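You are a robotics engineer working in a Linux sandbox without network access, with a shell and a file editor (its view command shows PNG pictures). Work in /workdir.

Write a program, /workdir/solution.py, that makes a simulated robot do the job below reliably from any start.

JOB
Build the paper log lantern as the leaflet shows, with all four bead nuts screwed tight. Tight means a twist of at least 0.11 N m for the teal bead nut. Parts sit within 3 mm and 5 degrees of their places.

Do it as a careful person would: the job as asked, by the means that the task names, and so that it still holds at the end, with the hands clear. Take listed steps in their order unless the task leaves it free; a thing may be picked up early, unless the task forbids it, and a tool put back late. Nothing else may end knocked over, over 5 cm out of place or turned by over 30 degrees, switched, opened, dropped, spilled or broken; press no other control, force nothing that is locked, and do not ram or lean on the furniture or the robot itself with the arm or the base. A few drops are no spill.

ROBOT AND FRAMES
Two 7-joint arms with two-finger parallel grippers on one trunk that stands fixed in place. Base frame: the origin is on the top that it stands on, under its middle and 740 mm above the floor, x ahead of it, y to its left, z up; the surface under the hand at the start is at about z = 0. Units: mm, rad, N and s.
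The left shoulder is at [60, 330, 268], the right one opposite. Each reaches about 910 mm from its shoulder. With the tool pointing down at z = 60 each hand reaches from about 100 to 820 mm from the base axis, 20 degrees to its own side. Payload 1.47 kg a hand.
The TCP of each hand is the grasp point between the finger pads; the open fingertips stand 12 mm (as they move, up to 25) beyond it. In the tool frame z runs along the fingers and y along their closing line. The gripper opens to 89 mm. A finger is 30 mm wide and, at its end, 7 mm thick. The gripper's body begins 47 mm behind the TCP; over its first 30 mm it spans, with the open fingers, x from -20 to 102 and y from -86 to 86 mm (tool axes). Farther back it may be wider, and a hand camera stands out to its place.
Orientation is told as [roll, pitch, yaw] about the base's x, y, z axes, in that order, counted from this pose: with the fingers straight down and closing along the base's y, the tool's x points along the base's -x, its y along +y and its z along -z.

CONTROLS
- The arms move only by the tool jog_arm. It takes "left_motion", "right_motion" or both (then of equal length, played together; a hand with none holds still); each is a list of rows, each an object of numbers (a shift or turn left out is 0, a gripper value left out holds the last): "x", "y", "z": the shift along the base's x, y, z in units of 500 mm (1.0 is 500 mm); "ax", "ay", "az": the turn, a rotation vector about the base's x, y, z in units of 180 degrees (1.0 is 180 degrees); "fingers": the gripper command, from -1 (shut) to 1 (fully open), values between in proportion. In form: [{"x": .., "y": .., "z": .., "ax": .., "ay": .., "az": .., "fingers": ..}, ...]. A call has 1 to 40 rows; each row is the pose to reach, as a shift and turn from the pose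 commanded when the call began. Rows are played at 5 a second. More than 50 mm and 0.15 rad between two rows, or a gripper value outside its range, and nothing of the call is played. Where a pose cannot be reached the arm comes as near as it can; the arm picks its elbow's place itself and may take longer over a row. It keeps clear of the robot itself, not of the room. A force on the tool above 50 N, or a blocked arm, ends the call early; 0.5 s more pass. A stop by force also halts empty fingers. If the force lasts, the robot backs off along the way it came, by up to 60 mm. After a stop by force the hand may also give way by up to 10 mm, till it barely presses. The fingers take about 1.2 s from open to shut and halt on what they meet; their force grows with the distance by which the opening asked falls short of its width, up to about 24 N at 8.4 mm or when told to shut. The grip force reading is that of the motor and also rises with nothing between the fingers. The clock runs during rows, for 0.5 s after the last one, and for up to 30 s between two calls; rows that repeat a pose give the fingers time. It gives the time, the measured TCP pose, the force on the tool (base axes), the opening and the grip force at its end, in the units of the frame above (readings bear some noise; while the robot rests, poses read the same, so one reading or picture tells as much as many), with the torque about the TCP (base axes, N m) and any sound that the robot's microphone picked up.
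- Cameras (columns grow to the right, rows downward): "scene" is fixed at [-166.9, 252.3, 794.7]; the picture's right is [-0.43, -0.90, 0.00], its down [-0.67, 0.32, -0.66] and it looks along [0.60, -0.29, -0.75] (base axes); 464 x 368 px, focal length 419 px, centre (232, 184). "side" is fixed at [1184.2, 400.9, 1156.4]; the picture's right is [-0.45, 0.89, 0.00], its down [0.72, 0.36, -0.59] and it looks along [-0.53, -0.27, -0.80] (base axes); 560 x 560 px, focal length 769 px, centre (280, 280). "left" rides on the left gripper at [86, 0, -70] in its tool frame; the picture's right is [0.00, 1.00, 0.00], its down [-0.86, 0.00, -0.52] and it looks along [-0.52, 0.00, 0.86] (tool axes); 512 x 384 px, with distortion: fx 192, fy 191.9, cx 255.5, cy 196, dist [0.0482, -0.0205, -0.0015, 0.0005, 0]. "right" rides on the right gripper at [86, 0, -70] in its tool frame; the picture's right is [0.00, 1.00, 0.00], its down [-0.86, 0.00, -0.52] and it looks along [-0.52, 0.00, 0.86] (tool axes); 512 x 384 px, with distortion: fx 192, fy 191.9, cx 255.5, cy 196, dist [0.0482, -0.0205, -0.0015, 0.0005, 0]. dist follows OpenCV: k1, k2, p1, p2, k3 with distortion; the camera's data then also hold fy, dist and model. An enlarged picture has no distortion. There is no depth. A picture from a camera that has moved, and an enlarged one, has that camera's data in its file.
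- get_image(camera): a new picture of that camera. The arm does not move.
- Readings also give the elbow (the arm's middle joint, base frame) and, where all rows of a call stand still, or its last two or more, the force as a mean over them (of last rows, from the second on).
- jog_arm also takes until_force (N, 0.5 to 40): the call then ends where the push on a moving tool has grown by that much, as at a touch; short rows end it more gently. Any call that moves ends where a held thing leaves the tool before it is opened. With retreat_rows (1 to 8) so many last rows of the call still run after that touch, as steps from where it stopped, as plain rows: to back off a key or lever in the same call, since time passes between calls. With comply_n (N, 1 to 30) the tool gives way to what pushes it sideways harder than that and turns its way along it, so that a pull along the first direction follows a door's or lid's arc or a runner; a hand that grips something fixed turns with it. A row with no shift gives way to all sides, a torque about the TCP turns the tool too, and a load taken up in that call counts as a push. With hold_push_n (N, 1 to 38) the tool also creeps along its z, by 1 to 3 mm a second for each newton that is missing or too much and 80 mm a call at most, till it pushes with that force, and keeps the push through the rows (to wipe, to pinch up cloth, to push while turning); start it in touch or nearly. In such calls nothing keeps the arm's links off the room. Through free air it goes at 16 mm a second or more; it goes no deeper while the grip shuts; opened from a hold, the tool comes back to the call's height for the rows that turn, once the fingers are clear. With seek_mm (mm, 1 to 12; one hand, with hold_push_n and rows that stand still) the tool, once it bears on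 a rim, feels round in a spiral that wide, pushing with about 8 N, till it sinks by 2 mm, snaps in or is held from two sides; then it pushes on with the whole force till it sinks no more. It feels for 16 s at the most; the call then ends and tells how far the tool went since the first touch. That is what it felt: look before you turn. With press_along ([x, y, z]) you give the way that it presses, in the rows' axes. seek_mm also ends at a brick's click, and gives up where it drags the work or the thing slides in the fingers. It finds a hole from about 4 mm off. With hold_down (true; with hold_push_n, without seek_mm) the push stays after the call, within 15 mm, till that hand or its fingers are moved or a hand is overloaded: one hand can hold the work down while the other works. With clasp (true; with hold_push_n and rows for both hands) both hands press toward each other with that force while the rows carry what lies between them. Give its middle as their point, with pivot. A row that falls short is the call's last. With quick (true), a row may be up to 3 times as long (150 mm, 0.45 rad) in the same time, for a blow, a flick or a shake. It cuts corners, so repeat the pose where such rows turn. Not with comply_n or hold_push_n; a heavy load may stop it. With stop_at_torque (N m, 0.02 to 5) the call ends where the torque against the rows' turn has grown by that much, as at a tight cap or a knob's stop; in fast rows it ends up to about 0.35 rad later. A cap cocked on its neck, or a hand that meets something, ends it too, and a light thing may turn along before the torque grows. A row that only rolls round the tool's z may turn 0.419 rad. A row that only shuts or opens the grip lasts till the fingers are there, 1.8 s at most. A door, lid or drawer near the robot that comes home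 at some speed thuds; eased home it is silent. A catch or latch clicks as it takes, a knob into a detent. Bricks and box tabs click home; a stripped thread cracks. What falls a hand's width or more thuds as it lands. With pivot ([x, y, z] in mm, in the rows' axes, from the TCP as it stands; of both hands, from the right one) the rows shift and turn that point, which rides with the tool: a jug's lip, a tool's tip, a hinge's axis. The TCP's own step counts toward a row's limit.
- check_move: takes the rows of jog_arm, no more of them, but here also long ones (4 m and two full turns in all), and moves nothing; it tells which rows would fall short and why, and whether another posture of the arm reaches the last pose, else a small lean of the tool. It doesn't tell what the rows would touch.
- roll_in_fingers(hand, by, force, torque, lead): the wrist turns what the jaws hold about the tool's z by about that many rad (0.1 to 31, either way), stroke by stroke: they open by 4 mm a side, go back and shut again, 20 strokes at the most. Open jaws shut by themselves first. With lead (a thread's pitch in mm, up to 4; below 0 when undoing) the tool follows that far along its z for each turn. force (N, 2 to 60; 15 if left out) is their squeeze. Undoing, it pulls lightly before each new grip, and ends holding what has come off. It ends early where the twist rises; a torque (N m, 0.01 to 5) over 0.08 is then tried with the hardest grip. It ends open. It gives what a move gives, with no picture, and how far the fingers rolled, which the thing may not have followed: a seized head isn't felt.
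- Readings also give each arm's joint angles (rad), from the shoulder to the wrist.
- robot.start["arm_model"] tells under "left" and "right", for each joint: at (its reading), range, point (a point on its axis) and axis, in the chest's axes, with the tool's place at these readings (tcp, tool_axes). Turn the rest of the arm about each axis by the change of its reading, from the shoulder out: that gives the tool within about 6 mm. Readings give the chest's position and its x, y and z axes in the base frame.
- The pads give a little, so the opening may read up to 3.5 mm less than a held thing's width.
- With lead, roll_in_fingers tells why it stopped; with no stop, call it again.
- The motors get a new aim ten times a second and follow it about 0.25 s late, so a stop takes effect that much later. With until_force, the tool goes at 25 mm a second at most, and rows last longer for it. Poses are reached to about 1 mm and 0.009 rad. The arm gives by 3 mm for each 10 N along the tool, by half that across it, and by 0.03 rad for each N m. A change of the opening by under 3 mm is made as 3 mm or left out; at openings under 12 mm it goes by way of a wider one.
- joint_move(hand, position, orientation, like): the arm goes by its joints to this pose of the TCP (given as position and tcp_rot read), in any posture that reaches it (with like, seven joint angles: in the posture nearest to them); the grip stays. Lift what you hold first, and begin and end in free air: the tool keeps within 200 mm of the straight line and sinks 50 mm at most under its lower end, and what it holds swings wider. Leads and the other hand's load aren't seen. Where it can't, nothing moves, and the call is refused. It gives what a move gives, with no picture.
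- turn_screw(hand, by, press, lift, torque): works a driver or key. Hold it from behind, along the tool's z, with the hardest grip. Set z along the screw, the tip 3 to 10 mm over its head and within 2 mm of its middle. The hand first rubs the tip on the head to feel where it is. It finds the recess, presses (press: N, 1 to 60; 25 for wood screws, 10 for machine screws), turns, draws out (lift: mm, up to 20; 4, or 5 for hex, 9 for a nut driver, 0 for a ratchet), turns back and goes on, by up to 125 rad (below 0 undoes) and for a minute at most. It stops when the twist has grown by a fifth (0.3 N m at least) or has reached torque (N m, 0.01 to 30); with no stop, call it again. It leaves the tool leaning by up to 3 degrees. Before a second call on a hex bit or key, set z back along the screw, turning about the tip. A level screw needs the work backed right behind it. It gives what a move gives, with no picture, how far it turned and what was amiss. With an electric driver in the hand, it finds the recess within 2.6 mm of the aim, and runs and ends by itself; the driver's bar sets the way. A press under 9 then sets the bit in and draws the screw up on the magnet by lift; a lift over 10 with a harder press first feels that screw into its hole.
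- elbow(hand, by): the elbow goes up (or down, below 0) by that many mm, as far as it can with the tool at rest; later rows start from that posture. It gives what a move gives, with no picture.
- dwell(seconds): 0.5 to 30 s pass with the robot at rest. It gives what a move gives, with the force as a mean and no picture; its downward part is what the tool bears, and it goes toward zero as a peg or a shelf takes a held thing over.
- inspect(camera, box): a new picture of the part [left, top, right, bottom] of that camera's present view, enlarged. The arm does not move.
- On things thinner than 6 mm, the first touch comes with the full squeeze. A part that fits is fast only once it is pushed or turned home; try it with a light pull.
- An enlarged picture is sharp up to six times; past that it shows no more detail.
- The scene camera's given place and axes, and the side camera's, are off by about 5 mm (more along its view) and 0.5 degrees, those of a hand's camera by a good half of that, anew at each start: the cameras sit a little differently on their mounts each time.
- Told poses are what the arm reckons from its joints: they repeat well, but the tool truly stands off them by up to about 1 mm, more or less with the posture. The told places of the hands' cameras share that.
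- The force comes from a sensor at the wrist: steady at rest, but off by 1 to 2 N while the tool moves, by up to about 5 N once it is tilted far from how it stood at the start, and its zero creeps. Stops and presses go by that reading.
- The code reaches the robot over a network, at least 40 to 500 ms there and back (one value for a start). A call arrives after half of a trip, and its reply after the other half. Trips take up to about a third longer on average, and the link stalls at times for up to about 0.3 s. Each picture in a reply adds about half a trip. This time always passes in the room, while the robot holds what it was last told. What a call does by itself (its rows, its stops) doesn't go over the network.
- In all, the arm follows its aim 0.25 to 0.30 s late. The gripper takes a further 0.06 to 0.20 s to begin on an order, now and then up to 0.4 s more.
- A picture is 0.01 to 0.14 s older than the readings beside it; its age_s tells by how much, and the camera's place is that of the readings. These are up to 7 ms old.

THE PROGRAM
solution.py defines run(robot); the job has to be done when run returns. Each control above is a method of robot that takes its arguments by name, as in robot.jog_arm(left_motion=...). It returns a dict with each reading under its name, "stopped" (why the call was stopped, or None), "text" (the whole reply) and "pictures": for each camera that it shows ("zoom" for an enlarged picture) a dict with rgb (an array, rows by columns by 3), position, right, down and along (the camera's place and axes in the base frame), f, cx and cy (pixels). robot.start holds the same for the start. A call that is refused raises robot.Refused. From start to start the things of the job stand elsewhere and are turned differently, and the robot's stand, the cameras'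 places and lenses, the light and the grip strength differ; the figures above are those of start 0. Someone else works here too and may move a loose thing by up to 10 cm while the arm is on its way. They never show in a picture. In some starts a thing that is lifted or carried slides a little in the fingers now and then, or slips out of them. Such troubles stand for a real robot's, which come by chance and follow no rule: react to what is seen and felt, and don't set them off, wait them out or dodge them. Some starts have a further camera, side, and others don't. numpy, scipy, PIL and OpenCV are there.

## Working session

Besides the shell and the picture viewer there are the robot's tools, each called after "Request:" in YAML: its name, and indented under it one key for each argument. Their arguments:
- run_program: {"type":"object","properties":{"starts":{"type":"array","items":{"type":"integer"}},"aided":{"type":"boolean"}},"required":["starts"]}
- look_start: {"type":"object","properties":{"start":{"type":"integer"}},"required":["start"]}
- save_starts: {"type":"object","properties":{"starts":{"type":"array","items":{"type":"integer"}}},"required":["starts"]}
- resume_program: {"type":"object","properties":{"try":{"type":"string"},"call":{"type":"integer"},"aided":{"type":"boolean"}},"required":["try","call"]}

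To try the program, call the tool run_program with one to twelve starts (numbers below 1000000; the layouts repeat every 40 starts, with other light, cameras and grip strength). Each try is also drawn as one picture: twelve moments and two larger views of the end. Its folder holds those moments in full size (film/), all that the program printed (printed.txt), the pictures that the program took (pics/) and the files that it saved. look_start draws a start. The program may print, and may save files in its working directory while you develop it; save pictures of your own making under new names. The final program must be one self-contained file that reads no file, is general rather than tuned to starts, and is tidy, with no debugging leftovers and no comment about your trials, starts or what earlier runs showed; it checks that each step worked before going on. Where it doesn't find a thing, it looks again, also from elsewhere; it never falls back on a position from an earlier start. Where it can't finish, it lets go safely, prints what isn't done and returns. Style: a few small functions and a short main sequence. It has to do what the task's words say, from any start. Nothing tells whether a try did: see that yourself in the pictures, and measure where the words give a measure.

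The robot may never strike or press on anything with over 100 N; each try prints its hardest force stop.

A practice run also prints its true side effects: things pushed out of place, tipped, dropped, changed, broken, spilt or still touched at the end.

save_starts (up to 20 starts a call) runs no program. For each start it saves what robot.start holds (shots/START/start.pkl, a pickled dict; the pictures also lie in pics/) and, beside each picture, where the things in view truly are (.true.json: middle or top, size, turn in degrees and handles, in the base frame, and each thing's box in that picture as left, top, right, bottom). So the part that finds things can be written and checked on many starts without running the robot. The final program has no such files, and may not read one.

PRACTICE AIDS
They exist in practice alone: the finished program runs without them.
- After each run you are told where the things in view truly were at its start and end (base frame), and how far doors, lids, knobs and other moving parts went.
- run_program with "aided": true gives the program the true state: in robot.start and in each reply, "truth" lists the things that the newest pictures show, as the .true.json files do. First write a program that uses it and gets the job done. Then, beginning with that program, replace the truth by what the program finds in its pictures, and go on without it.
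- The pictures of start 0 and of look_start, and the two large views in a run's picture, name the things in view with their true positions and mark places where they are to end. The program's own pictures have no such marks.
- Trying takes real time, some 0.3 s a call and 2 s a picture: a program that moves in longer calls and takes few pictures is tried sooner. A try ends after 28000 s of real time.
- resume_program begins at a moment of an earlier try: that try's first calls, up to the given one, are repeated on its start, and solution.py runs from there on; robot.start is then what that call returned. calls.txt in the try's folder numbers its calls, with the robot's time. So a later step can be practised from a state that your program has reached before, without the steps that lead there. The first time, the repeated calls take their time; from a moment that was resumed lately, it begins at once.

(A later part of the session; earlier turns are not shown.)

```bash
cd /workdir && cat src/60_plan.py
```

```text
# ---------------------------------------------------------------- what is known, and planning

GRIPS = {       # width, height of the fingertips and of the touch over the part's foot, room on each side when open
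    "light": (38, 6.5, 11, 6), "shade": (54, 28, 45, 7), "gold": (18, 1.5, 8, 5), "brown": (18, 1.5, 8, 5),
    "frame": (11, 40, 52, 8), "nut": (25, 3, 8, 5), "base": (5, 48, 68, 8)}
LOGS = ("gold", "brown")
OBLONG = LOGS + ("frame", "base")
HIGH = 150.0    # how far the hand backs off from a grip before it travels
STRIDE = 120.0  # a load is carried in stages of this length, which keeps it slow
TILTS = (0.0, 0.15, 0.3, 0.45, 0.6, 0.75, 0.9, 1.05)
SKEWS = (0.0, 0.4, -0.4, 0.8, -0.8)


class Part:
    def __init__(self, kind, T, roll=0.0):
        self.kind, self.T, self.roll = kind, T, roll
        self.trust, self.sharpness = 0.0, 0.0       # how sure it is that the part is there, and just where

    @property
    def lie(self):
        return lying(self.kind, self.roll)

    @property
    def clouds(self):
        return [apply(self.T @ self.lie, piece) for piece in SOLIDS[self.kind]]

    @property
    def bulk(self):
        return bulk(self.kind, self.T @ self.lie)

    @property
    def pieces(self):
        """What gives the part's edges in a picture."""
        return [apply(self.lie, piece) for piece in SOLIDS[self.kind] + MARKS[self.kind] * (not self.roll)]


def open_width(kind, skew=0.0):
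    return GRIPS[kind][0] / np.cos(skew) + 30 * abs(np.tan(skew)) + 2 * GRIPS[kind][3]


def part_balls(kind):
    clouds = [np.stack([piece.min(0), piece.max(0)], 1) for piece in SOLIDS[kind]]
    return np.vstack([fill(spans, np.clip(np.ptp(spans, axis=1).min() / 2, 6, 13)) for spans in clouds])


def grasps(kind, tilts, skew=0.0):
    """Poses of the tool, in the part's frame, that grip a part. Fingers that stand askew turn it as they shut."""
    width, floor, touch, _ = GRIPS[kind]
    half, poses = open_width(kind, skew) / 2 + 7, []
    for tilt in tilts:
        for heading in np.arange(24 if tilt else 1 if kind in OBLONG else 12) * np.pi / 12:
            lean = np.array([np.cos(heading), np.sin(heading), 0])
            z = lean * np.sin(tilt) - (0, 0, np.cos(tilt))
            y = np.cross(z, (1, 0, 0) if kind in OBLONG else lean)
            if abs(y[2]) * half > {"frame": 99, "base": 0.2}.get(kind, 0.22 * (open_width(kind) / 2 + 7)):
                continue
            for y in (y / np.linalg.norm(y), -y / np.linalg.norm(y)):
                G = np.eye(4)
                G[:3, :3] = np.c_[np.cross(y, z), y, z]
                height = floor - apply(G, block((-16, 16), (-half, half), [tip_depth(width)]))[:, 2].min()
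                pad = G[:3, 0] * np.clip(-25 * G[2, 0], -8, 8)
                pad += z * (touch - height - pad[2]) / z[2]
                poses.append(flat(0, 0, 0, skew) @ shifted(G, -pad[0], -pad[1], height))
    return np.array(poses)


def righting_grasps(part, skew):
    """Poses of the tool that grip a round part on its side, leaning over its top."""
    middle, poses = (part.lie @ flat(0, 0, min(middle_of(part.kind)[2], GRIPS[part.kind][2])))[:3, 3], []
    for tilt in TILTS[:5]:
        G = flat(0, 0, 0, skew) @ pose(middle, (tilt, 0, 0)) @ flat(0, 0, 0, np.pi / 2) @ DOWN
        beyond = min(13, (middle[2] - 1.5 - 16 * np.sin(tilt)) / np.cos(tilt))
        poses += [backed(G, tip_depth(GRIPS[part.kind][0]) - beyond)] * int(beyond > 3)
    return np.array(poses)


def righted(part, G):
    """The pose in the tool that, set level on the table, turns a toppled part back as far as the hand can lean."""
    lean = np.arctan2(G[1, 2], -G[2, 2])
    back = pose(turn=(-np.clip(part.roll, lean - 1, lean + 1), 0, 0))
    fingers = [apply(G, block(*spans)) for spans in finger_boxes(open_width(part.kind))]
    low = apply(back, np.vstack(part.pieces + fingers))[:, 2].min()
    return inv(shifted(back @ G, 0, -apply(back @ part.lie, middle_of(part.kind)[None])[0, 1], 1 - low))


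def backed(T, distance):
    return T @ pose((0, 0, -distance))


class Bench:
    """The two arms and what is known of the things round them."""

    def __init__(self, robot):
        self.robot, self.readings = robot, dict(robot.start)
        self.arms = [Arm(robot, name, self.readings) for name in ("left", "right")]
        self.cameras = [name for name, picture in robot.start["pictures"].items() if picture["rgb"].std() > 8]
        self.leaflet, self.base = None, None
        self.room = []      # obstacles that stay
        self.loose = []     # parts on the table
        self.built = []     # parts on the base, in its frame

    def other(self, arm):
        return self.arms[arm is self.arms[0]]

    def trusted(self):
        return [part for part in self.loose if part.trust > 0.6]

    def placed(self, step):
        return Part(step.kind, self.base.T @ step.T)

    def lantern(self):
        return [self.base] + [self.placed(step) for step in self.built] if self.base else []

    def parts(self, but=None):
        return [part for part in self.loose + self.lantern() if part is not but]

    def obstacles(self, but=None):
        return self.room + [obstacle for part in self.parts(but) for obstacle in part.bulk]

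    def gaps(self, arm, q, hand, obstacles, other=None):
        """For each posture, the gap from the hand to the obstacles; the arm and the robot itself count as nearer."""
        hands, arms = carried(arm.chain.tool(q), hand), arm_balls(arm.chain, q)
        other = self.other(arm).balls(self.other(arm).resting if other is None else other)
        coarse = hands[:, hand[:, 3] > 6]
        return np.min([clearance(hands, obstacles), ball_clearance(coarse, np.vstack([other, arm.column])) - 20,
                       clearance(arms[:, 3:], obstacles) - 10, ball_clearance(arms, other) - 28], 0)

    def choose(self, arm, goals, hand, obstacles, bonus=0.0, rise=HIGH):
        """Of the goals for the tool, the one that is best reached along the tool's z.
        Gives its score, its index and the posture at the start of that way; None if there is none."""
        backs = np.array([0, 0.07, 0.16, 0.3, 0.5, 0.75, 1]) * rise
        ways = np.stack([backed(goals, back) for back in backs], 1)
        low, found = arm.chain.postures(goals, 0.0)
        index = np.flatnonzero(found & (np.abs(low[:, 6]) < 2.85))
        if not len(index):
            return None
        q, found = arm.chain.postures(ways[index].reshape(-1, 4, 4), 0.0)
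        gaps = np.where(found, self.gaps(arm, q, hand, obstacles), -99).reshape(len(index), -1).min(1)
        q = q.reshape(len(index), -1, 7)
        gaps[np.abs(np.diff(q, axis=1)).max((1, 2)) > 0.8] = -99
        for shunned in arm.shunned:
            gaps[np.abs(q[:, -1] - shunned).max(1) < 0.3] = -99
        room = arm.chain.room(low[index])
        scores = np.minimum(gaps, 6) + 0.1 * np.minimum(gaps, 20) + 8 * np.minimum(room, 0.5) - \
            0.2 * np.abs(q[:, -1, 6] - arm.q[6]) + np.broadcast_to(bonus, len(goals))[index]
        best = np.where(gaps > 1, scores, -np.inf).argmax()
        return (scores[best], index[best], q[best, -1]) if gaps[best] > 1 else None

    def plan_grip(self, arm, part, tilts):
        """The best grasp of a part: its score, the tool's pose in the part's frame, the posture to start from and
        the skew of the fingers. A log that is hard to reach may be taken near an end; it or a toppled part, askew."""
        toppled, awkward = part.roll and part.kind not in LOGS, len(tilts) > 1 and part.kind in LOGS
        for skew in SKEWS[:5 if awkward else 3 if toppled else 1]:
            poses = righting_grasps(part, skew) if toppled else grasps(part.kind, tilts, skew)
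            leans, obstacles = np.arccos(-poses[:, 2, 2].clip(-1, 1)), self.obstacles(part)
            costs = (-leans if toppled else leans) + 10 * poses[:, 2, 1] ** 2 + 2 * abs(skew)
            if awkward:
                poses = np.vstack([flat(x, 0) @ poses for x in (0, -45, 45)])
                costs = np.r_[costs, costs + 0.25, costs + 0.25]
            if part.kind == "base":
                poses = np.vstack([flat(x, y, 0, np.arctan2(x, -y)) @ poses for x, y in CORNERS])
                costs, obstacles = np.tile(costs, 4), obstacles + part.bulk
            found = self.choose(arm, part.T @ poses, hand_balls(open_width(part.kind, skew)), obstacles, -10 * costs)
            if found:
                return found[0], poses[found[1]], found[2], skew
        return None

    def rest_posture(self, arm):
        """A posture far from the work, to which the arm can swing clear of the room."""
        headings, work = np.arange(-2.0, 0.7, 0.1), (self.leaflet @ flat(0, -250))[:3, 3]
        q = np.array([arm.chain.raised(heading, 0.0, reach) for heading in headings for reach in (260, 320, 380)])
        balls = np.concatenate([arm_balls(arm.chain, q)[:, 3:], carried(arm.chain.tool(q), HAND_BALLS)], 1)
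        room, now = clearance(balls, self.room), np.abs(headings - arm.q[0]).argmin()
        way = [room.reshape(-1, 3).max(1)[min(k, now):max(k, now) + 1].min() for k in range(len(headings))]
        busy = post(self.other(arm).chain.shoulder + (0, 0, 150), work + (0, 0, 400), 100)
        away = np.linalg.norm(arm.chain.tool(q)[:, :2, 3] - work[:2], axis=1)
        room = 3 * room + 12 * np.minimum(room, 15) + 5 * np.repeat(way, 3)
        return q[(room + ball_clearance(balls, busy) + 0.5 * away).argmax()]

    def rest(self, arm):
        if not arm.rests:
            self.travel(arm, arm.resting)

    def route(self, arm, q):
        """A clear way to a posture, over higher postures if need be. After a failure other ways come first."""
        hand, obstacles, chain = hand_balls(arm.opening), self.obstacles(), arm.chain
        if arm.held:
            hand = np.vstack([hand, carried(arm.held.T, part_balls(arm.held.kind))])

        def gap(*route):
            way = np.vstack([np.linspace(a, b, 16) for a, b in zip(route, route[1:])])
            return self.gaps(arm, way, hand, obstacles, self.other(arm).q).min()

        routes = [[q]]
        for first, last in zip(*[[chain.lifted(end)] + [chain.raised(end[0], end[6], reach) for reach in (380, 260)]
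                                 for end in (arm.q, q)]):
            routes += [[first, q], [last, q], [first, last, q], [first, np.r_[last[:6], first[6]], last, q]]
        enough, skipped = min(12, gap(arm.q, arm.q) - 2, gap(q, q) - 2), 3 * len(arm.shunned) % len(routes)
        route = max(routes[skipped:] + routes[:skipped], key=lambda route: min(enough, gap(arm.q, *route)))
        if gap(arm.q, *route) < min(-4, gap(arm.q, arm.q) - 2):
            raise NoWay("there is no clear way for the arm")
        return route

    def travel(self, arm, q):
        try:
            for goal in self.route(arm, q):
                length = np.linalg.norm(difference(arm.tool, arm.chain.tool(goal[None])[0])[0])
                stages = max(abs(goal[0] - arm.q[0]) / 1.1, length / STRIDE if arm.held else 0)
                for between in np.linspace(arm.q, goal, int(stages) + 2)[1:]:
                    arm.swing_to(between)
        except NoWay:
            arm.shunned.append(q)
            raise
```

```bash
cd /workdir && cat src/70_look.py
```

```text
# ---------------------------------------------------------------- looking

COUNTS = {"base": 1, "frame": 1, "shade": 1, "gold": 4, "brown": 4, "light": 1, "nut": 4}
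NAMES = {"base": "base", "frame": "top frame", "shade": "shade", "gold": "gold log", "brown": "brown log",
         "light": "tea light", "nut": "bead nut"}
OUTLOOKS = (((-150, -280, 2.4), (150, -280, 0)),     # in the leaflet's frame, each with a turn of the wrist
            ((350, -150, -2.4), (300, -450, 1.2), (-300, -450, -1.2), (-350, -150, 0)))
LEAFLET = np.vstack([block((-215, 215), (8, 200), [0]), block((-215, 215), (147, 160), [285])])     # less its margin
LEDGES = {"light": PLATE, "frame": ROD_TOP, "nut": PLATE + 4 * LOG + FRAME}     # where a fallen part can come to rest
BALL = 1.1 * lathe([(0, -1), (0.7, -0.7), (1, 0), (0.7, 0.7), (0, 1)], n=8)


def wide_view(bench, camera):
    """A whole picture, with what the robot and the leaflet hide in it marked."""
    view = View(bench.robot.get_image(camera=camera)["pictures"][camera])
    balls = [MAST_BALLS]
    for arm in bench.arms:
        if arm.name == camera:
            view.mount, view.hiding = arm.mount, arm.in_own_view()
        balls.append(arm.balls(arm.q)[:len(arm.column) + 14 if arm.name == camera else None])
    view.hiding += [ball[:3] + BALL * ball[3] for ball in np.vstack(balls)
                    if (ball[:3] - view.camera[:3, 3]) @ view.camera[:3, 2] > 1.3 * ball[3]]
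    return view


def distances(places, arm):
    return np.linalg.norm(places[..., :2] - arm.chain.shoulder[:2], axis=-1)


def covers(part, T, margin):
    """Whether a place lies on a part's footprint."""
    return (np.abs((inv(part.T) @ T)[:2, 3]) < np.array(FOOTPRINTS[part.kind][1:3]) + margin).all()


def sightings(bench, view, kind, chart):
    """Where on the table a view shows parts of a kind, with the scores. On the frame only clear ones count."""
    plates = [part for part in bench.loose if part.kind in ("base", "frame") and part.kind != kind and part.trust > 0.2]
    for T, score in spot(view, kind, chart):
        x, y = (inv(bench.leaflet) @ T)[:2, 3]
        under = [part.kind for part in plates if covers(part, T, 8)]
        on_frame = under == ["frame"] and kind not in ("base", "light") and score > 0.76
        on_robot = T[0, 3] < -50 or min(distances(T[:3, 3], arm) for arm in bench.arms) < 95
        if abs(x) < 600 and -640 < y < 120 and not on_robot and (on_frame or not under):
            yield shifted(T, z=FRAME * on_frame), score


def in_plain_view(bench, view, chart, part):
    """Whether neither glare nor anything that is known hides any of a part."""
    cloud = part.clouds[0][::3]
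    uv = view.project(np.vstack([cloud + share * (cloud.mean(0) - cloud) for share in (0, 0.3, 0.6, 0.9)]))
    others = [cloud for other in bench.loose if other is not part and other.trust > 0.2 for cloud in other.clouds]
    glare = np.median(view.sample(view.rgb, view.project(ring(95, 0, *part.T[:2, 3]))[None]).max(2)) > 208
    return not glare and chart.holds(cloud) and view.contains(uv, 6).all() and \
        view.sample(view.cover(view.hiding + others), uv[None]).max() < cloud[:, 2].max() + 5


def unbuilt(bench, kind):
    return COUNTS[kind] - sum(part.kind == kind for part in bench.lantern())


def missing(bench):
    """The kinds of which fewer parts are known than there must be."""
    return [kind for kind in COUNTS if sum(part.kind == kind for part in bench.trusted()) < unbuilt(bench, kind)]


def forget(bench):
    """Drop the loose parts that can't be there."""
    bench.loose = [part for part in bench.loose if part.trust > 0 and unbuilt(bench, part.kind)]


def note(bench, view, chart, weight):
    """Bring the loose parts up to date with a view. Sightings raise the trust in a part, misses lower it."""
    view.hiding.append(apply(bench.leaflet, LEAFLET))
    if bench.base:
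        view.hiding.append(np.vstack([cloud for part in bench.lantern() for cloud in part.clouds]))
    for kind in [kind for kind in COUNTS if unbuilt(bench, kind)]:
        unseen = [part for part in bench.loose if part.kind == kind]
        for T, score in sightings(bench, view, kind, chart):
            part = min(unseen, key=lambda part: apart(part.T, T), default=None)
            if part and apart(part.T, T) < 26:
                unseen.remove(part)
            else:
                part = Part(kind, T)
                bench.loose.append(part)
            if weight * score > part.sharpness or apart(part.T, T) > 8 / weight ** 2 and not part.roll:
                part.T, part.sharpness = T, weight * score
            part.trust = min(1.0, part.trust + weight * (score - 0.45) * 2)
        for part in unseen:
            part.trust -= 1.2 * weight * in_plain_view(bench, view, chart, part)
    forget(bench)


def whole_table(bench):
    return Chart(apply(bench.leaflet, np.array([[0, -260, 0]]))[0], 600, 4)


def look_out(bench, arm, place, spin):
    """Hold a hand high over a place, or towards it. Tells whether there was a way."""
    x, y = place[:2] - arm.chain.shoulder[:2]
    q = arm.chain.raised(np.arctan2(y, x) * arm.chain.signs[0], spin, np.clip(np.hypot(x, y), 280, 520))
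    try:
        bench.rest(bench.other(arm))
        bench.travel(arm, q)
    except Trouble:
        return False
    return True


def survey(bench):
    """Look over the table, from more and more places, till every part is known."""
    for arm in bench.arms:
        bench.rest(arm)
    for camera in bench.cameras:
        note(bench, wide_view(bench, camera), whole_table(bench), 0.5)
    for outlooks in OUTLOOKS:
        for arm in bench.arms:
            for x, y, spin in outlooks:
                if missing(bench) and look_out(bench, arm, (bench.leaflet @ flat(x, y))[:3, 3], spin):
                    note(bench, wide_view(bench, arm.name), whole_table(bench), 0.7)


def glance(bench, arm, part):
    """Look at the table round a part. Gives the part as it lies now, even if it was moved."""
    old = part.T
    note(bench, wide_view(bench, arm.name), Chart(old[:2, 3], 210, 3), 1.0)
    near = [other for other in bench.trusted() if other.kind == part.kind and apart(other.T, old) < 150]
    if not near:
        raise Trouble(f"the {NAMES[part.kind]} is gone from its place")
    return min(near, key=lambda other: apart(other.T, old))


def close_view(arm, part, others):
    """An enlarged picture of a part, with what the hand's load and the other parts hide in it marked."""
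    view = arm.look(np.vstack(part.clouds))
    view.hiding += Part(arm.held.kind, arm.tool @ arm.held.T).clouds if arm.held else []
    view.others = [cloud for other in others if other is not part and apart(other.T, part.T) < 250
                   for cloud in other.clouds]
    return view


def locate(view, part, reach=7.0, pieces=None):
    """Where a view shows a part that lies flat, and the share of its outline that fits."""
    pieces, turn = pieces or part.pieces, reach / 70 if part.kind in OBLONG else 0.27 * bool(part.roll)
    T, share = fit([view], pieces, [search_edges(view, pieces, part.T, reach, turn)], LYING if turn else ROUND)
    SHOW("locate", view, part, T, share)
    return flat(T[0, 3], T[1, 3], part.T[2, 3], yaw_of(T)), share


def best_fit(fits):
    return max(fits, key=lambda found: found[1])


def locate_log(view, part):
    """A log's place, the share that fits, and its roll, told by where its holes show dark; on its side they don't."""
    T, share = locate(view, part)
    if share < 0.7:
        T, share = best_fit(locate(view, Part(part.kind, part.T, roll), 12.0) for roll in (0.01, 1.57))
    spots = np.array([ring(1.0, LOG, x + off, n=6) for off in (0, -9, 9) for x in (-PITCH, PITCH)])
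    for roll in (0.0, 0.79, -0.79):
        uv = view.project(apply(T @ lying(part.kind, roll), spots))
        holes, *beside = view.sample(view.rgb, uv).mean((1, 2)).reshape(3, 2)
        if (holes < 0.75 * np.min(beside, 0)).any():
            return T, share, roll
    return T, share - 0.25, 1.57


def locate_any_way(view, part):
    """A part's place, the share that fits and its roll. If it fits badly as it was, other ways of lying are tried."""
    T, share = locate(view, part)
    fits = [((T, share, part.roll), share)]
    if share < (0.7 if part.roll else 0.8):
        for roll, yaw in [(0.0, 0.0)] + [(r, k * np.pi / 6) for r in ROLLS.get(part.kind, ()) for k in range(12)]:
            T, share = locate(view, Part(part.kind, part.T @ flat(0, 0, 0, yaw), roll), 10.0 if roll else 18.0)
            fits.append(((T, share, roll), share - 0.15 * bool(roll or part.roll)))
    T, share, roll = best_fit(fits)[0]
    if part.kind == "nut" and roll in (0, np.pi):       # upside down, it shows its hole
        top = view.sample(view.rgb, view.project(apply(T, np.array([ring(radius, 21) for radius in range(7)])))).mean(2)
        LOG_("   hole", np.percentile(top, 5) / np.percentile(top, 80))
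        roll = np.pi * (np.percentile(top, 5) < 0.5 * np.percentile(top, 80))
    return flat(*T[:3, 3], -np.pi / 2) if roll == np.pi else T, share, roll


def measure(bench, arm, part):
    """Fit the place of a part on the table in an enlarged picture."""
    T, share, roll = (locate_log if part.kind in LOGS else locate_any_way)(close_view(arm, part, bench.parts()), part)
    if share < 0.5:
        part.roll, part.sharpness, part.trust = 0.0, 0.0, part.trust - 0.35
        raise Trouble(f"the {NAMES[part.kind]} is not where it was seen")
    surprise = roll != part.roll or apart(part.T, T) > 12 or roll and abs(yaw_of(inv(part.T) @ T)) > 0.5
    part.T, part.roll, part.sharpness = T, roll, 2.0
    if surprise:
        raise Trouble(f"the {NAMES[part.kind]} lies otherwise than it seemed")


def lantern_edges(stack, shown):
    """The pieces, in the base's frame, of the base under a stack and of the parts shown on it."""
    low = max([PLATE] + [part.T[2, 3] for part in stack if part.kind in OBLONG])
    return SOLIDS["base"][:1] + MARKS["base"] + [np.maximum(rod, (-99, -99, low)) for rod in RODS] + \
        [apply(part.T, piece) for part in shown for piece in SOLIDS[part.kind] + MARKS[part.kind][4:]]


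def measure_base(bench, arm):
    """Fit the place of the base in an enlarged picture, first with all that is on it, then by what has no play.
    Unless the next part is in the hand, it may be on it too. Tells whether the base was there."""
    base, stack = Part("base", bench.base.T), STEPS[:len(bench.built) + (not arm.held)]
    view = close_view(arm, base, bench.loose + [bench.placed(part) for part in stack[:1] + stack[len(bench.built):]])
    pieces, fits = lantern_edges(stack, bench.built[1:]), []
    for reach, yaw in ((4.0, 0.0), (12.0, 0.0), (12.0, -0.2), (12.0, 0.2), (20.0, 0.0)):
        base.T = bench.base.T @ flat(0, 0, 0, yaw)
        fits.append(locate(view, base, reach, pieces))
        if fits[0][1] > 0.55 and apart(fits[0][0], bench.base.T) < 2:
            break
    T, share = best_fit(fits)
    bench.base.trust = float(share > (0.4 if apart(T, bench.base.T) < 2.5 else 0.48))
    if bench.base.trust:
        view.others += [cloud for part in bench.built[:10] for cloud in Part(part.kind, T @ part.T).clouds]
        T = fit([view], lantern_edges(stack, bench.built[10:]), [T], LYING, windows=(1.5, 1.2))[0]
        bench.base.T = flat(T[0, 3], T[1, 3], 0, yaw_of(T))
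    return bench.base.trust


def views_from_above(bench, place):
    """Pictures of a place from high over it, with one hand and turn of the wrist after another."""
    for arm in sorted(bench.arms, key=lambda arm: distances(place, arm)):
        for spin in (0.0, 2.4, -2.4):
            if look_out(bench, arm, place, spin):
                yield arm, wide_view(bench, arm.name)


def find_base(bench):
    """Look from above for the base, with what is built on it, round its last place."""
    old, chart = bench.base.T, Chart(bench.base.T[:2, 3], 240, 3)
    top = max([PLATE] + [part.T[2, 3] + 8 for part in bench.built if part.kind in OBLONG])
    for arm, view in views_from_above(bench, old[:3, 3]):
        for T, _ in spot(view, "lantern", chart, 0.5, (5, top)):
            LOG_("   lantern", T[:2, 3].round(), round(np.degrees(yaw_of(T))), _)
            bench.base.T = T @ flat(0, 0, 0, np.round(yaw_of(inv(T) @ old) / (np.pi / 2)) * np.pi / 2)
            if measure_base(bench, arm):
                return
        bench.base.T = old
    raise Trouble("the base is nowhere to be seen")


def search_lantern(bench, kind):
    """Look from above for a part that has fallen onto the lantern. From then on it counts as loose."""
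    chart, base = Chart(bench.base.T[:2, 3], 210, 3), bench.base
    for _, view in views_from_above(bench, base.T[:3, 3]):
        view.hiding += [cloud for part in bench.lantern() if part.kind == kind for cloud in part.clouds]
        for T, _ in spot(view, kind, chart, heights=[LEDGES[kind] + z for z in FOOTPRINTS[kind][0]]):
            LOG_("NOTE stray", kind, (inv(bench.base.T) @ T)[:2, 3].round(), round(_, 2))
            if covers(base, T, 0) and (kind != "light" or apart(T, base.T) > 8):    # the ring looks much like it
                bench.loose.append(Part(kind, shifted(T, z=LEDGES[kind])))
                bench.loose[-1].trust = 0.9
                return


def along_grain(view, T):
    """The base's pose, turned so that its x runs along the grain of its wood."""
    xy = Chart((0, 0), 58, 1).xy
    uv = view.project(apply(T, np.dstack([xy, np.full(xy.shape[:2], PLATE)])))
    grey = cv2.GaussianBlur(np.log(view.sample(view.rgb, uv).sum(2) + 20.0), (0, 0), 1.5)
    wood = view.contains(uv) & (view.sample(view.cover(view.hiding + view.others), uv) <= -99)
    across, along = (np.median(np.abs(slope[wood])) for slope in np.gradient(grey))
    LOG_("   grain", across / along)
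    return T if across > along else T @ flat(0, 0, 0, np.pi / 2)


def measure_held(arm):
    """Fit the place of a held part in the tool's frame. Its height and tilt there change only on clear evidence."""
    held = arm.held
    view = arm.look(np.vstack(Part(held.kind, arm.tool @ held.T).clouds))
    part, spin = Part(held.kind, arm.tool @ held.T), 0.03 if held.kind in OBLONG else 1e-4
    firm, *slid = (fit([view], part.pieces, [search_edges(view, part.pieces, shifted(part.T, z=-sink), 4.0, 0)],
                       (5, 2, 3 * give, 0.03 * give, 0.06 * give, spin))
                   for sink, give in ((0, 0.08), (0, 1), (3, 1), (6, 1), (9, 1), (12, 1)))
    slid = best_fit(slid)
    T, share = slid if slid[1] > firm[1] + 0.15 and (slid[0][2, 3] < part.T[2, 3] or firm[1] < 0.6) else firm
    SHOW("held", view, part, T, share)
    LOG_("   slid", round(firm[1], 2), round(slid[1], 2), (inv(part.T) @ slid[0])[:3, 3].round(1))
    if share < 0.48 or tilt_of(T) > 0.06:
        raise Trouble(f"the {NAMES[held.kind]} has shifted in the fingers")
    held.T = inv(arm.tool) @ (T if held.kind in OBLONG else flat(*T[:3, 3], yaw_of(T)))


def calibrate(bench, arm, base):
    """Find how the hand's camera sits, from pictures of a large part taken at several turns of the wrist."""
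    bench.rest(bench.other(arm))
    for part in [base] + [part for part in bench.trusted() if part.kind == "frame"]:
        goals = np.array([part.T @ flat(0, 0, 165, yaw) @ DOWN for yaw in np.arange(24) * np.pi / 12])
        q, found = arm.chain.postures(goals, 0.0)
        q = q[found & (bench.gaps(arm, q, hand_balls(88), bench.obstacles()) > 12) & (np.abs(q[:, 6]) < 2.7)]
        if len(q) > 8 and np.ptp(q[:, 6]) > 2.8:
            break
    else:
        return
    views, starts = [], []
    for posture in q[q[:, 6].argsort()][np.linspace(0, len(q) - 1, 3).astype(int)]:
        bench.travel(arm, posture)
        views.append(close_view(arm, part, bench.parts()))
        part.T = locate(views[-1], part, 12.0)[0]
        starts.append(part.T)
    T, share = fit(views, part.pieces, starts, LYING, MOUNT, (4, 4, 3, 2, 1.5, 1.2))
    LOG_("calibration", arm.name, part.kind, share, views[0].mount[:3, 3].round(2), np.degrees(Rotation.from_matrix(views[0].mount[:3, :3]).as_rotvec()).round(2))
    if share > 0.5:
        arm.mount, part.T = views[0].mount, flat(T[0, 3], T[1, 3], 0, yaw_of(T))
```

```bash
cd /workdir && cat src/80_work.py src/85_build.py
```

```text
# ---------------------------------------------------------------- handling parts

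STEPS = [Part("light", flat(0, 0, PLATE)), Part("shade", flat(0, 0, PLATE))] + \
        [Part(("gold", "brown")[layer % 2], flat(0, 0, PLATE + layer * LOG, layer % 2 * np.pi / 2) @ flat(0, side))
         for layer in range(4) for side in (PITCH, -PITCH)] + \
        [Part("frame", flat(0, 0, PLATE + 4 * LOG))] + \
        [Part("nut", flat(x, y, PLATE + 4 * LOG + FRAME)) for x, y in CORNERS]
SHADE_TOP = PLATE + 60
THREAD = 90.0   # the height of a nut's foot as its thread begins
HOVER = 190.0       # the tool's height while it waits over the base
CRAMPED = 260.0     # nearer to a shoulder than this, neither arm can work on the base
UPRIGHT = (0.0,)


def grips(arm, kind):
    return -3 < arm.opening - GRIPS[kind][0] < 4


def check_grip(arm):
    if not grips(arm, arm.held.kind):
        raise Trouble(f"the {NAMES[arm.held.kind]} is not in the fingers")


def approach(bench, arm, part, tilts):
    """Bring the open hand over a part, following it if it has been moved. Gives the part, the grasp and its skew."""
    bench.rest(bench.other(arm))
    arm.fingers(open_width(part.kind))
    for looks in range(4):
        plan = bench.plan_grip(arm, part, tilts)
        if not plan:
            raise Trouble(f"the {NAMES[part.kind]} is out of this hand's reach")
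        if looks and np.abs(plan[2] - arm.q).max() < 0.15:
            break
        bench.travel(arm, plan[2])
        part = glance(bench, arm, part)
    return part, plan[1], plan[3]


def pick(bench, arm, part, tilts):
    """Take a part from the table."""
    part, G, skew = approach(bench, arm, part, tilts)
    arm.fingers(open_width(part.kind, skew))
    arm.move(backed(part.T @ G, 70))
    measure(bench, arm, part)
    arm.move(backed(part.T @ G, 40))
    arm.move(part.T @ G, 4.0, until_force=5)
    arm.fingers(GRIPS[part.kind][0] - (4 if part.kind == "shade" else 10))
    if not grips(arm, part.kind):
        arm.fingers(open_width(part.kind, skew))
        raise Trouble(f"the fingers did not shut on the {NAMES[part.kind]}")
    bench.loose.remove(part)
    G = flat(G[0, 3], 0, arm.tool[2, 3] - (part.T @ G)[2, 3], -skew) @ shifted(G, x=-G[0, 3])
    spin = 0.0 if part.kind in OBLONG else yaw_of(G)
    arm.held = Part(part.kind, righted(part, G) if part.roll else inv(G) @ flat(0, 0, 0, spin))
    arm.move(backed(arm.aim, HIGH), 15.0)
    check_grip(arm)


def free_places(bench, arm, taker):
    """Clear places for a held part, ahead of the mast and in easy reach of both arms; the best first."""
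    kind = arm.held.kind
    places = apply(bench.leaflet, block(np.arange(-450, 451, 25), np.arange(-530, -70, 25), [0]))
    others = MAST + [obstacle for part in bench.parts() for obstacle in part.bulk]
    balls = np.c_[places + (0, 0, 8), np.full(len(places), np.hypot(*FOOTPRINTS[kind][1:3]))]
    room = clearance(balls[:, None], others)
    usable = (room > (-25 if kind in OBLONG else 10)) & (places[:, 0] > (220 if kind == "base" else 130))
    for each in bench.arms:
        usable &= distances(places, each) > (CRAMPED + 20 if kind == "base" else 180)
    strain = sum(np.maximum(0, np.abs(distances(places, each) - 450) - 110) for each in {arm, taker})
    scores = np.minimum(room, 45) - 0.2 * strain - 0.02 * np.linalg.norm(places - arm.tool[:3, 3], axis=1)
    return places[usable][np.argsort(-scores[usable])[:60]]


def plan_rest_place(bench, arm, takers):
    """A place for the held part, from which one of the takers can lift it upright; and a posture over it."""
    kind = arm.held.kind
    load = np.vstack([hand_balls(open_width(kind)), carried(arm.held.T, part_balls(kind) + (0, 0, 12, 10))])
    for taker in takers:
        for x, y, _ in free_places(bench, arm, taker):
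            places = np.array([flat(x, y, 0, yaw) for yaw in np.arange(12) * np.pi / 6])
            plan = bench.choose(arm, places @ inv(arm.held.T), load, bench.obstacles())
            if plan and (kind == "base" or bench.plan_grip(taker, Part(kind, places[plan[1]]), UPRIGHT)):
                return Part(kind, places[plan[1]]), plan[2]
    raise Trouble(f"there is no place to put the {NAMES[kind]} down")


def set_down(bench, arm, takers):
    part, q = plan_rest_place(bench, arm, takers)
    bench.travel(arm, q)
    check_grip(arm)
    goal = part.T @ inv(arm.held.T)
    arm.move(backed(goal, 40), 10.0, until_force=6)
    arm.jog(goal, 2.5, until_force=4)
    arm.fingers(open_width(part.kind))
    arm.held, part.trust = None, 1.0
    bench.loose.append(part)
    arm.move(backed(arm.aim, HIGH), 15.0)


def heights(step):
    """How high a part's foot is where it can first touch the lantern, and where it is let go.
    Logs slide the last of the way, since the fingers don't fit between them and the shade."""
    seat = step.T[2, 3]
    return {"light": (PLATE + 4, seat), "shade": (PLATE + 4, seat), "frame": (ROD_TOP, seat),
            "nut": (ROD_TOP, THREAD)}.get(step.kind, (ROD_TOP, SHADE_TOP + 1))


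def plan_stroke(bench, arm, step):
    """The postures, in the order of tightening, of the widest clear turn of the hand round a nut."""
    q, found = arm.chain.postures(np.array([bench.base.T @ step.T @ flat(0, 0, 30, yaw) @ DOWN for yaw in (0, 3)]), 0.0)
    q = np.c_[np.tile(q[found.argmax(), :6], (25, 1)), np.linspace(-2.4, 2.4, 25) * arm.chain.signs[6]]
    clear = found.any() & (bench.gaps(arm, q, HAND_BALLS, bench.obstacles()) > 2)
    runs = [np.append(clear[k:], False).argmin() for k in range(len(q))]
    return q[np.argmax(runs):][:max(runs)]


def plan_place(bench, arm, step):
    """The best way to bring a part to its place: score, the part's pose on the base, the posture to start from."""
    held = arm.held.T if arm.held else inv(grasps(step.kind, UPRIGHT)[0])
    yaws = np.arange(0, 6.2, np.pi if step.kind in OBLONG else np.pi / 12)
    if step.kind == "nut":
        stroke = plan_stroke(bench, arm, step)
        if len(stroke) < 9:
            return None
        yaws = [yaw_of(inv(bench.base.T) @ tool @ held) for tool in arm.chain.tool(stroke[:-5][:8])]
    places = np.array([shifted(step.T, z=heights(step)[1] - step.T[2, 3]) @ flat(0, 0, 0, yaw) for yaw in yaws])
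    goals, hand = bench.base.T @ places @ inv(held), hand_balls(GRIPS[step.kind][0] + 8)
    found = bench.choose(arm, goals, hand, bench.obstacles(), rise=HOVER - goals[0, 2, 3])
    return found and (found[0], places[found[1]], found[2])


def able_arms(bench, step):
    arms = [arm for arm in bench.arms if plan_place(bench, arm, step)]
    if not arms:
        raise Trouble("no hand reaches the base")
    return arms


def take(bench, parts, arms, tilts):
    """Pick up whichever of the parts one of the arms can grip best. Gives that arm; None if there is no grip."""
    plans = [(plan[0] + 2 * (not arm.rests), arm, part)
             for part in parts for arm in arms for plan in [bench.plan_grip(arm, part, tilts)] if plan]
    if not plans:
        return None
    _, arm, part = max(plans, key=lambda plan: plan[0])
    LOG_("FETCH", part.kind, arm.name, part.T[:2, 3], part.roll, len(tilts))
    pick(bench, arm, part, tilts)
    return arm


def neighbours(bench, parts):
    """The loose parts that lie close enough to these to be in the fingers' way."""
    bulks = [obstacle for part in parts for obstacle in part.bulk]
    return [other for other in bench.trusted() if other not in parts and
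            clearance(carried(other.T @ other.lie, part_balls(other.kind)), bulks) < 25]


def fetch(bench, step):
    """Get a part for a step into a hand that can fit it.
    One that lies awkwardly, or else a neighbour that is in the way, is first put down elsewhere."""
    builders = able_arms(bench, step)
    for _ in range(4):
        parts = [part for part in bench.trusted() if part.kind == step.kind]
        arm = take(bench, [part for part in parts if not part.roll], builders, UPRIGHT)
        if arm:
            return arm
        arm = take(bench, parts, bench.arms, TILTS) or take(bench, neighbours(bench, parts), bench.arms, TILTS)
        if not arm:
            break
        set_down(bench, arm, sorted(builders, key=lambda builder: builder is not arm))
    raise Trouble(f"no hand reaches a {NAMES[step.kind]}")


# ---------------------------------------------------------------- building

def hover(bench, arm, step):
    """Bring a hand over the place of a step. Gives the turn that the part is to have on the base."""
    plan = plan_place(bench, arm, step)
    if not plan:
        raise Trouble("the base is out of reach")
    bench.rest(bench.other(arm))
    bench.travel(arm, plan[2])
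    return yaw_of(plan[1])


def overlook(bench, arm, step):
    """Measure the base from where the hand's camera sees the rods past the fingers and their load."""
    if step.kind != "nut":
        over = bench.base.T[:3, 3] - 45 * (step.kind == "frame" and bool(arm.held)) * arm.aim[:3, 0]
        arm.jog(shifted(arm.aim, *(over - arm.aim[:3, 3])[:2]))
    if not measure_base(bench, arm):
        raise Trouble("the base is not where it was seen")


def height_of_load(arm):
    check_grip(arm)
    return (arm.tool @ arm.held.T)[2, 3]


def lower(arm, step, goal):
    """Lower the held part by touch, feeling for the way in if it bears on a rim. Tells whether it is down.
    goal is the tool's pose that would put the part's foot on the table."""
    entry, release = heights(step)
    seated = release + (3.0 if step.kind == "nut" else 1.8)
    if arm.jog(shifted(goal, z=entry + 4), 4.0, until_force=6):
        arm.jog(shifted(goal, z=release - 0.5), 1.2, until_force=4)
    LOG_("   seat", step.kind, round(height_of_load(arm) - release, 2))
    if abs(height_of_load(arm) - entry - 1) < 2.8:
        arm.jog(arm.aim, hold_push_n=4, seek_mm=3)
        arm.aim = arm.tool
        LOG_("   seek", round(height_of_load(arm) - release, 2), [v for k, v in arm.readings.items() if arm.name + " tool went" in k])
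    if seated < height_of_load(arm) < entry - 1.8:
        arm.jog(shifted(arm.aim, z=release - height_of_load(arm)), 1.2, until_force=10)
        LOG_("   push", round(height_of_load(arm) - release, 2))
    return height_of_load(arm) < seated


def insert(bench, arm, step):
    """Bring the held part into its seat or onto its rods. If it won't go in, lift it and measure anew."""
    for _ in range(4):
        yaw = hover(bench, arm, step)
        check_grip(arm)
        overlook(bench, arm, step)
        measure_held(arm)
        goal = bench.base.T @ flat(*step.T[:2, 3], 0, yaw) @ inv(arm.held.T)
        arm.move(shifted(goal, z=height_of_load(arm)))
        arm.move(shifted(goal, z=ROD_TOP + 8), 12.0)
        above, weight = arm.aim, -arm.reading("contact_force")[2]
        if lower(arm, step, goal):
            return
        below = arm.aim
        arm.move(shifted(below, z=above[2, 3] - below[2, 3]), 4.0)
        if -arm.reading("contact_force")[2] > weight + 1.5:     # the lantern hangs on the part, so it is in after all
            LOG_("   caught")
            arm.move(shifted(below, z=1), 2.0)
            return
        arm.move(shifted(arm.aim, z=HOVER - arm.aim[2, 3]), 8.0)
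    bench.base.trust = 0.0
    raise Trouble(f"the {NAMES[step.kind]} does not go in")


def let_go(arm, kind, height=HOVER):
    """Open the fingers a little and lift them off the part."""
    arm.fingers(GRIPS[kind][0] + 8)
    arm.held = None
    arm.jog(shifted(arm.aim, z=height - arm.aim[2, 3]), 10.0)


def tighten(arm, idle):
    """Turn a seated nut on in short steps till it has twice borne a twist well over the one asked for.
    The hand bears down more and more, so that the lantern does not turn along."""
    twists = [0.0, 0.0]
    while len(twists) < 10 and np.mean(sorted(twists)[-2:]) < 0.175:
        arm.play(np.array([0, 0, -0.5]), arm.aim[:3, 2] * 0.12, 2)
        twists.append(arm.reading("moment")[2] - idle)
    LOG_("   twists", round(idle, 2), arm.reading("contact_force")[2], np.round(twists[2:], 2).tolist())
    return np.mean(sorted(twists)[-2:]) > 0.14


def screw(bench, arm, step, nut):
    """Run a nut down its rod, stroke by stroke, and tighten it. The fingertips stay well over the frame."""
    stroke = plan_stroke(bench, arm, step)
    if len(stroke) < 5:
        raise Trouble("there is no room to turn the bead nut")
    first, last = stroke[[0, -1], 6] * arm.chain.signs[6]
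    axis = np.r_[nut[:2, 3], step.T[2, 3] + 5 + tip_depth(GRIPS["nut"][0])]
    arm.roll(1.0)
    let_go(arm, "nut", arm.aim[2, 3] + 8)
    arm.aim, seated = arm.tool, False
    for _ in range(int(60 / (last - first)) + 3):
        arm.move(flat(*axis, yaw_of(arm.aim @ DOWN)) @ DOWN, 10.0)
        arm.roll(first - arm.spin)
        idle = arm.reading("moment")[2]
        arm.fingers(0)
        if not grips(arm, "nut"):
            break
        arm.jog(shifted(arm.aim, z=-2.5 if seated else -1))
        if seated and tighten(arm, idle):
            return
        if not seated:
            arm.roll(last - arm.spin, stop_at_torque=0.08)
        seated = not seated and bool(arm.readings["stopped"])
        LOG_("   turned", arm.spin - first, seated)
        arm.fingers(GRIPS["nut"][0] + 8)
    raise Trouble("the bead nut does not come tight")


def sighting(bench, arm, step, least_share, rises=(0,)):
    """Where the hand's camera shows the part of a step in its place, or so much higher; None if it does not."""
    overlook(bench, arm, step)
    fits = []
    for rise in rises:
        part = Part(step.kind, shifted(bench.base.T @ step.T, z=rise))
        T, share = locate(close_view(arm, part, bench.parts()), part, 2.5)
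        LOG_("   CONFIRM", step.kind, rise, round(share, 2), round(apart(T, part.T), 1))
        if share > least_share and apart(T, part.T) < 3.5:
            fits.append((T, share))
    return best_fit(fits)[0] if fits else None


def press_home(bench, arm, step):
    """Feel for a log's top with shut fingers, which frees one that hangs on the rods. Tells whether it is down."""
    top = bench.base.T @ flat(*step.T[:2, 3] * 1.05, step.T[2, 3] + LOG + tip_depth(0))
    goal = flat(*top[:3, 3], yaw_of(arm.aim @ DOWN)) @ DOWN
    arm.fingers(0)
    arm.move(shifted(goal, z=arm.aim[2, 3] - goal[2, 3]))
    arm.jog(shifted(goal, z=-6), 4.0, until_force=10)
    high = arm.tool[2, 3] - goal[2, 3]
    LOG_("   pressed", high)
    arm.move(shifted(arm.aim, z=HOVER - arm.aim[2, 3]), 10.0)
    return abs(high) < 3.5


def record(bench, arm, step):
    """Count a step as done. From then on its part belongs to the base."""
    bench.built.append(step)
    forget(bench)
    if step.kind == "light":
        bench.base.T = along_grain(close_view(arm, bench.base, bench.parts()), bench.base.T)


def already_there(bench, arm, step):
    """The pose of a step's part if it is in its place; None if not. A log must be felt as well as seen."""
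    arm.fingers(open_width(step.kind))
    hover(bench, arm, step)
    place = sighting(bench, arm, step, 0.6, (0, 3, 6) if step.kind == "nut" else (0,))
    return None if place is None or step.kind in LOGS and not press_home(bench, arm, step) else place


def confirm(bench, arm, step):
    """Check by sight that a part sits in its place. A log that isn't seen clearly is felt for."""
    log = step.kind in LOGS
    if sighting(bench, arm, step, 0.6 if log else 0.45) is None and not (log and press_home(bench, arm, step)):
        raise Trouble(f"the {NAMES[step.kind]} does not sit in its place")


def add_part(bench, step):
    """Do one step of the leaflet. A part that is missed on the table may be in its place already."""
    place = None
    if step.kind in missing(bench):
        arm = able_arms(bench, step)[0]
        place = already_there(bench, arm, step)
    if place is None:
        if step.kind in missing(bench):
            survey(bench)
        if step.kind in missing(bench) and step.kind in LEDGES:
            search_lantern(bench, step.kind)
        arm = fetch(bench, step)
        insert(bench, arm, step)
        place = arm.tool @ arm.held.T
    if step.kind == "nut":
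        screw(bench, arm, step, place)
    let_go(arm, step.kind)
    confirm(bench, arm, step)
    record(bench, arm, step)


# ---------------------------------------------------------------- getting ready, and going on after a trouble

def find_room(bench):
    """Find the leaflet, which tells how the table and the walls stand, and from that where the arms can wait."""
    views = [wide_view(bench, camera) for camera in bench.cameras]
    T, score = spot_leaflet(views, Chart((350, 0), 700, 8))
    LOG_("leaflet", score)
    if score < 2:
        for arm in bench.arms:
            arm.roll(1.5 if arm.spin < 1.2 else -3.9)
        raise Trouble("the leaflet is not in view")
    T = fit(views, [BOARD], [T] * len(views), (15, 15, 0.01, 1e-4, 1e-4, 0.1), windows=(20, 14, 10, 7, 5))[0]
    bench.leaflet = flat(T[0, 3], T[1, 3], 0, yaw_of(T))
    for view in views:
        note(bench, view, whole_table(bench), 0.5)
    furnish(bench)


def furnish(bench):
    """Set out the obstacles that stay. The wall is behind the arms, and leaves the shoulders room to turn."""
    balls = [arm.balls(arm.q) for arm in bench.arms] + [np.r_[arm.chain.shoulder, 118] for arm in bench.arms]
    balls = carried(inv(bench.leaflet), np.vstack(balls))
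    bench.room = MAST + room_bulk(bench.leaflet, wall=max(185, (balls[:, 1] + balls[:, 3]).max() + 18))
    for arm in bench.arms:
        arm.resting = bench.rest_posture(arm)


def loose_base(bench):
    if missing(bench):
        survey(bench)
    bases = [part for part in bench.trusted() if part.kind == "base"]
    if not bases:
        raise Trouble("the base is nowhere to be seen")
    return max(bases, key=lambda part: part.trust)


def prepare(bench):
    """Find the parts, calibrate the hands' cameras and, if the base has no room round it, carry it off by a rod."""
    base = loose_base(bench)
    for arm in bench.arms:
        if arm.mount is UNKNOWN:
            calibrate(bench, arm, base)
    arms = sorted(bench.arms, key=lambda arm: distances(base.T[:3, 3], arm))
    carriers = [arm for arm in arms if bench.plan_grip(arm, base, TILTS)]
    if distances(base.T[:3, 3], arms[0]) < CRAMPED and carriers:
        pick(bench, carriers[0], base, TILTS)
        set_down(bench, carriers[0], arms)
    bench.base = loose_base(bench)
    forget(bench)


def recover(bench):
    """Lift the hands, find the base again if it has moved, and put down what the hands still hold."""
    for arm in bench.arms:
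        if arm.held and not grips(arm, arm.held.kind):
            arm.held = None
        if not arm.held and arm.reading("finger_force") > 4:
            arm.fingers(arm.opening + 8)
        if arm.aim[2, 3] < 170:
            arm.jog(backed(arm.aim, HOVER - arm.aim[2, 3]), 10.0)
    if bench.base and not bench.base.trust:
        find_base(bench)
    for arm in bench.arms:
        if arm.held:
            set_down(bench, arm, [arm, bench.other(arm)])


def withdraw(bench):
    for arm in bench.arms:
        bench.rest(arm)


def attempt(bench, task, *arguments, after_trouble=False):
    """Try a task till it works, a few times at most. Tells whether it did."""
    for count in range(15):
        for arm in bench.arms if count % 5 == 0 else ():
            arm.shunned.clear()
        try:
            if after_trouble:
                recover(bench)
            task(bench, *arguments)
            return True
        except Trouble as trouble:
            print("trouble:", trouble)
            LOG_("TROUBLE", trouble)
            after_trouble = True
    return False


def run(robot):
    bench = Bench(robot)
    ready = attempt(bench, find_room) and attempt(bench, prepare)
    done = ready and all(attempt(bench, add_part, step) for step in STEPS)
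    attempt(bench, withdraw, after_trouble=not done)
    left = [NAMES[step.kind] for step in STEPS[len(bench.built):]]
    print("the lantern is built" if done else "not done: " + ", ".join(left))
```

```bash
cd /workdir && ls runs/045_start2021/fits | tail -30 && grep -n "" runs/045_start2021/printed.txt | tail -80 | cut -c1-200
```

```text
155.pkl
155_locate_nut.jpg
156.pkl
156_locate_nut.jpg
157.pkl
157_locate_nut.jpg
158.pkl
158_locate_base.jpg
159.pkl
159_locate_nut.jpg
160.pkl
160_locate_nut.jpg
161.pkl
161_locate_nut.jpg
162.pkl
162_locate_base.jpg
163.pkl
163_locate_nut.jpg
164.pkl
164_locate_nut.jpg
165.pkl
165_locate_nut.jpg
166.pkl
166_locate_base.jpg
167.pkl
167_locate_nut.jpg
168.pkl
168_locate_nut.jpg
169.pkl
169_locate_nut.jpg
1:trouble: the brown log is out of this hand's reach
2:trouble: the arm did not get to its place (stopped (left hand): the held thing left the tool; the commanded pose is now the measured one)
3:trouble: the bead nut does not come tight
4:trouble: no hand reaches a bead nut
5:trouble: no hand reaches a bead nut
6:trouble: no hand reaches a bead nut
7:trouble: no hand reaches a bead nut
8:trouble: no hand reaches a bead nut
9:trouble: no hand reaches a bead nut
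10:trouble: no hand reaches a bead nut
11:trouble: no hand reaches a bead nut
12:trouble: no hand reaches a bead nut
13:trouble: no hand reaches a bead nut
14:trouble: no hand reaches a bead nut
15:trouble: no hand reaches a bead nut
16:trouble: no hand reaches a bead nut
17:trouble: no hand reaches a bead nut
18:trouble: no hand reaches a bead nut
19:not done: bead nut
```

View /workdir/runs/045_start2021/fits/070_held_nut.jpg

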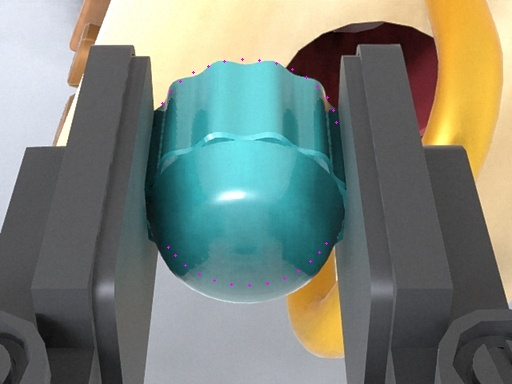

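```bash
cd /workdir && ls runs/045_start2021/ && cat sm.py | head -40; ls runs/045_start2021/fits | grep -n held | head -30
```

```text
calls.txt
film
film.png
fits
pics
printed.txt
solution.py
trace.txt
import sys,glob,re
for d in sorted(glob.glob(f'runs/{sys.argv[1]}*')):
    out=''
    for l in open(d+'/trace.txt'):
        w=l.split()
        if l.startswith('  ['): t=w[0]; continue
        if not w: continue
        if w[0]=='FETCH': out+=f" {w[1][:2].upper()}{w[2][0]}{'*' if w[-1]!='1' else ''}{'' if w[-2]=='0.0' else '~'+w[-2][:5]}"
        elif w[0]=='seat': out+='' if float(w[2])<1.8 else f"s{float(w[2]):.0f}"
        elif w[0] in('seek','push','pressed'): out+=f"{w[0]}{float(w[1]):.0f}"
        elif w[0]=='slid' and float(w[2])>float(w[1])+.15: out+='(slid '+' '.join(w[1:])+')'
        elif w[0]=='CONFIRM' and (float(w[3])<.65 or float(w[4])>2): out+=f"(c{w[3]},{w[4]})"
        elif w[0]=='twists': out+='t'+l.split(',')[-1].strip(' ]\n')
        elif w[0]=='TROUBLE': out+=f" <<{t} {' '.join(w[1:])[:95]}>>"
        elif w[0]=='calibration': out+=f" cal{float(w[3]):.2f}"
        elif w[0] in('grain','leaflet'): out+=f" {w[0][0]}{float(w[1]):.1f}"
        elif w[0]=='hole' and float(w[1])<.62: out+=f"(h{float(w[1]):.2f})"
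        elif w[0]=='NOTE': out+=f" <{' '.join(w[1:])}>"
    print(d[5:],t,out,'\n')
20:010_held_light.jpg
30:015_held_shade.jpg
40:020_held_gold.jpg
50:025_held_gold.jpg
60:030_held_brown.jpg
70:035_held_brown.jpg
80:040_held_gold.jpg
90:045_held_gold.jpg
102:051_held_brown.jpg
114:057_held_brown.jpg
130:065_held_frame.jpg
140:070_held_nut.jpg
154:077_held_nut.jpg
194:097_held_nut.jpg
214:107_held_nut.jpg
```

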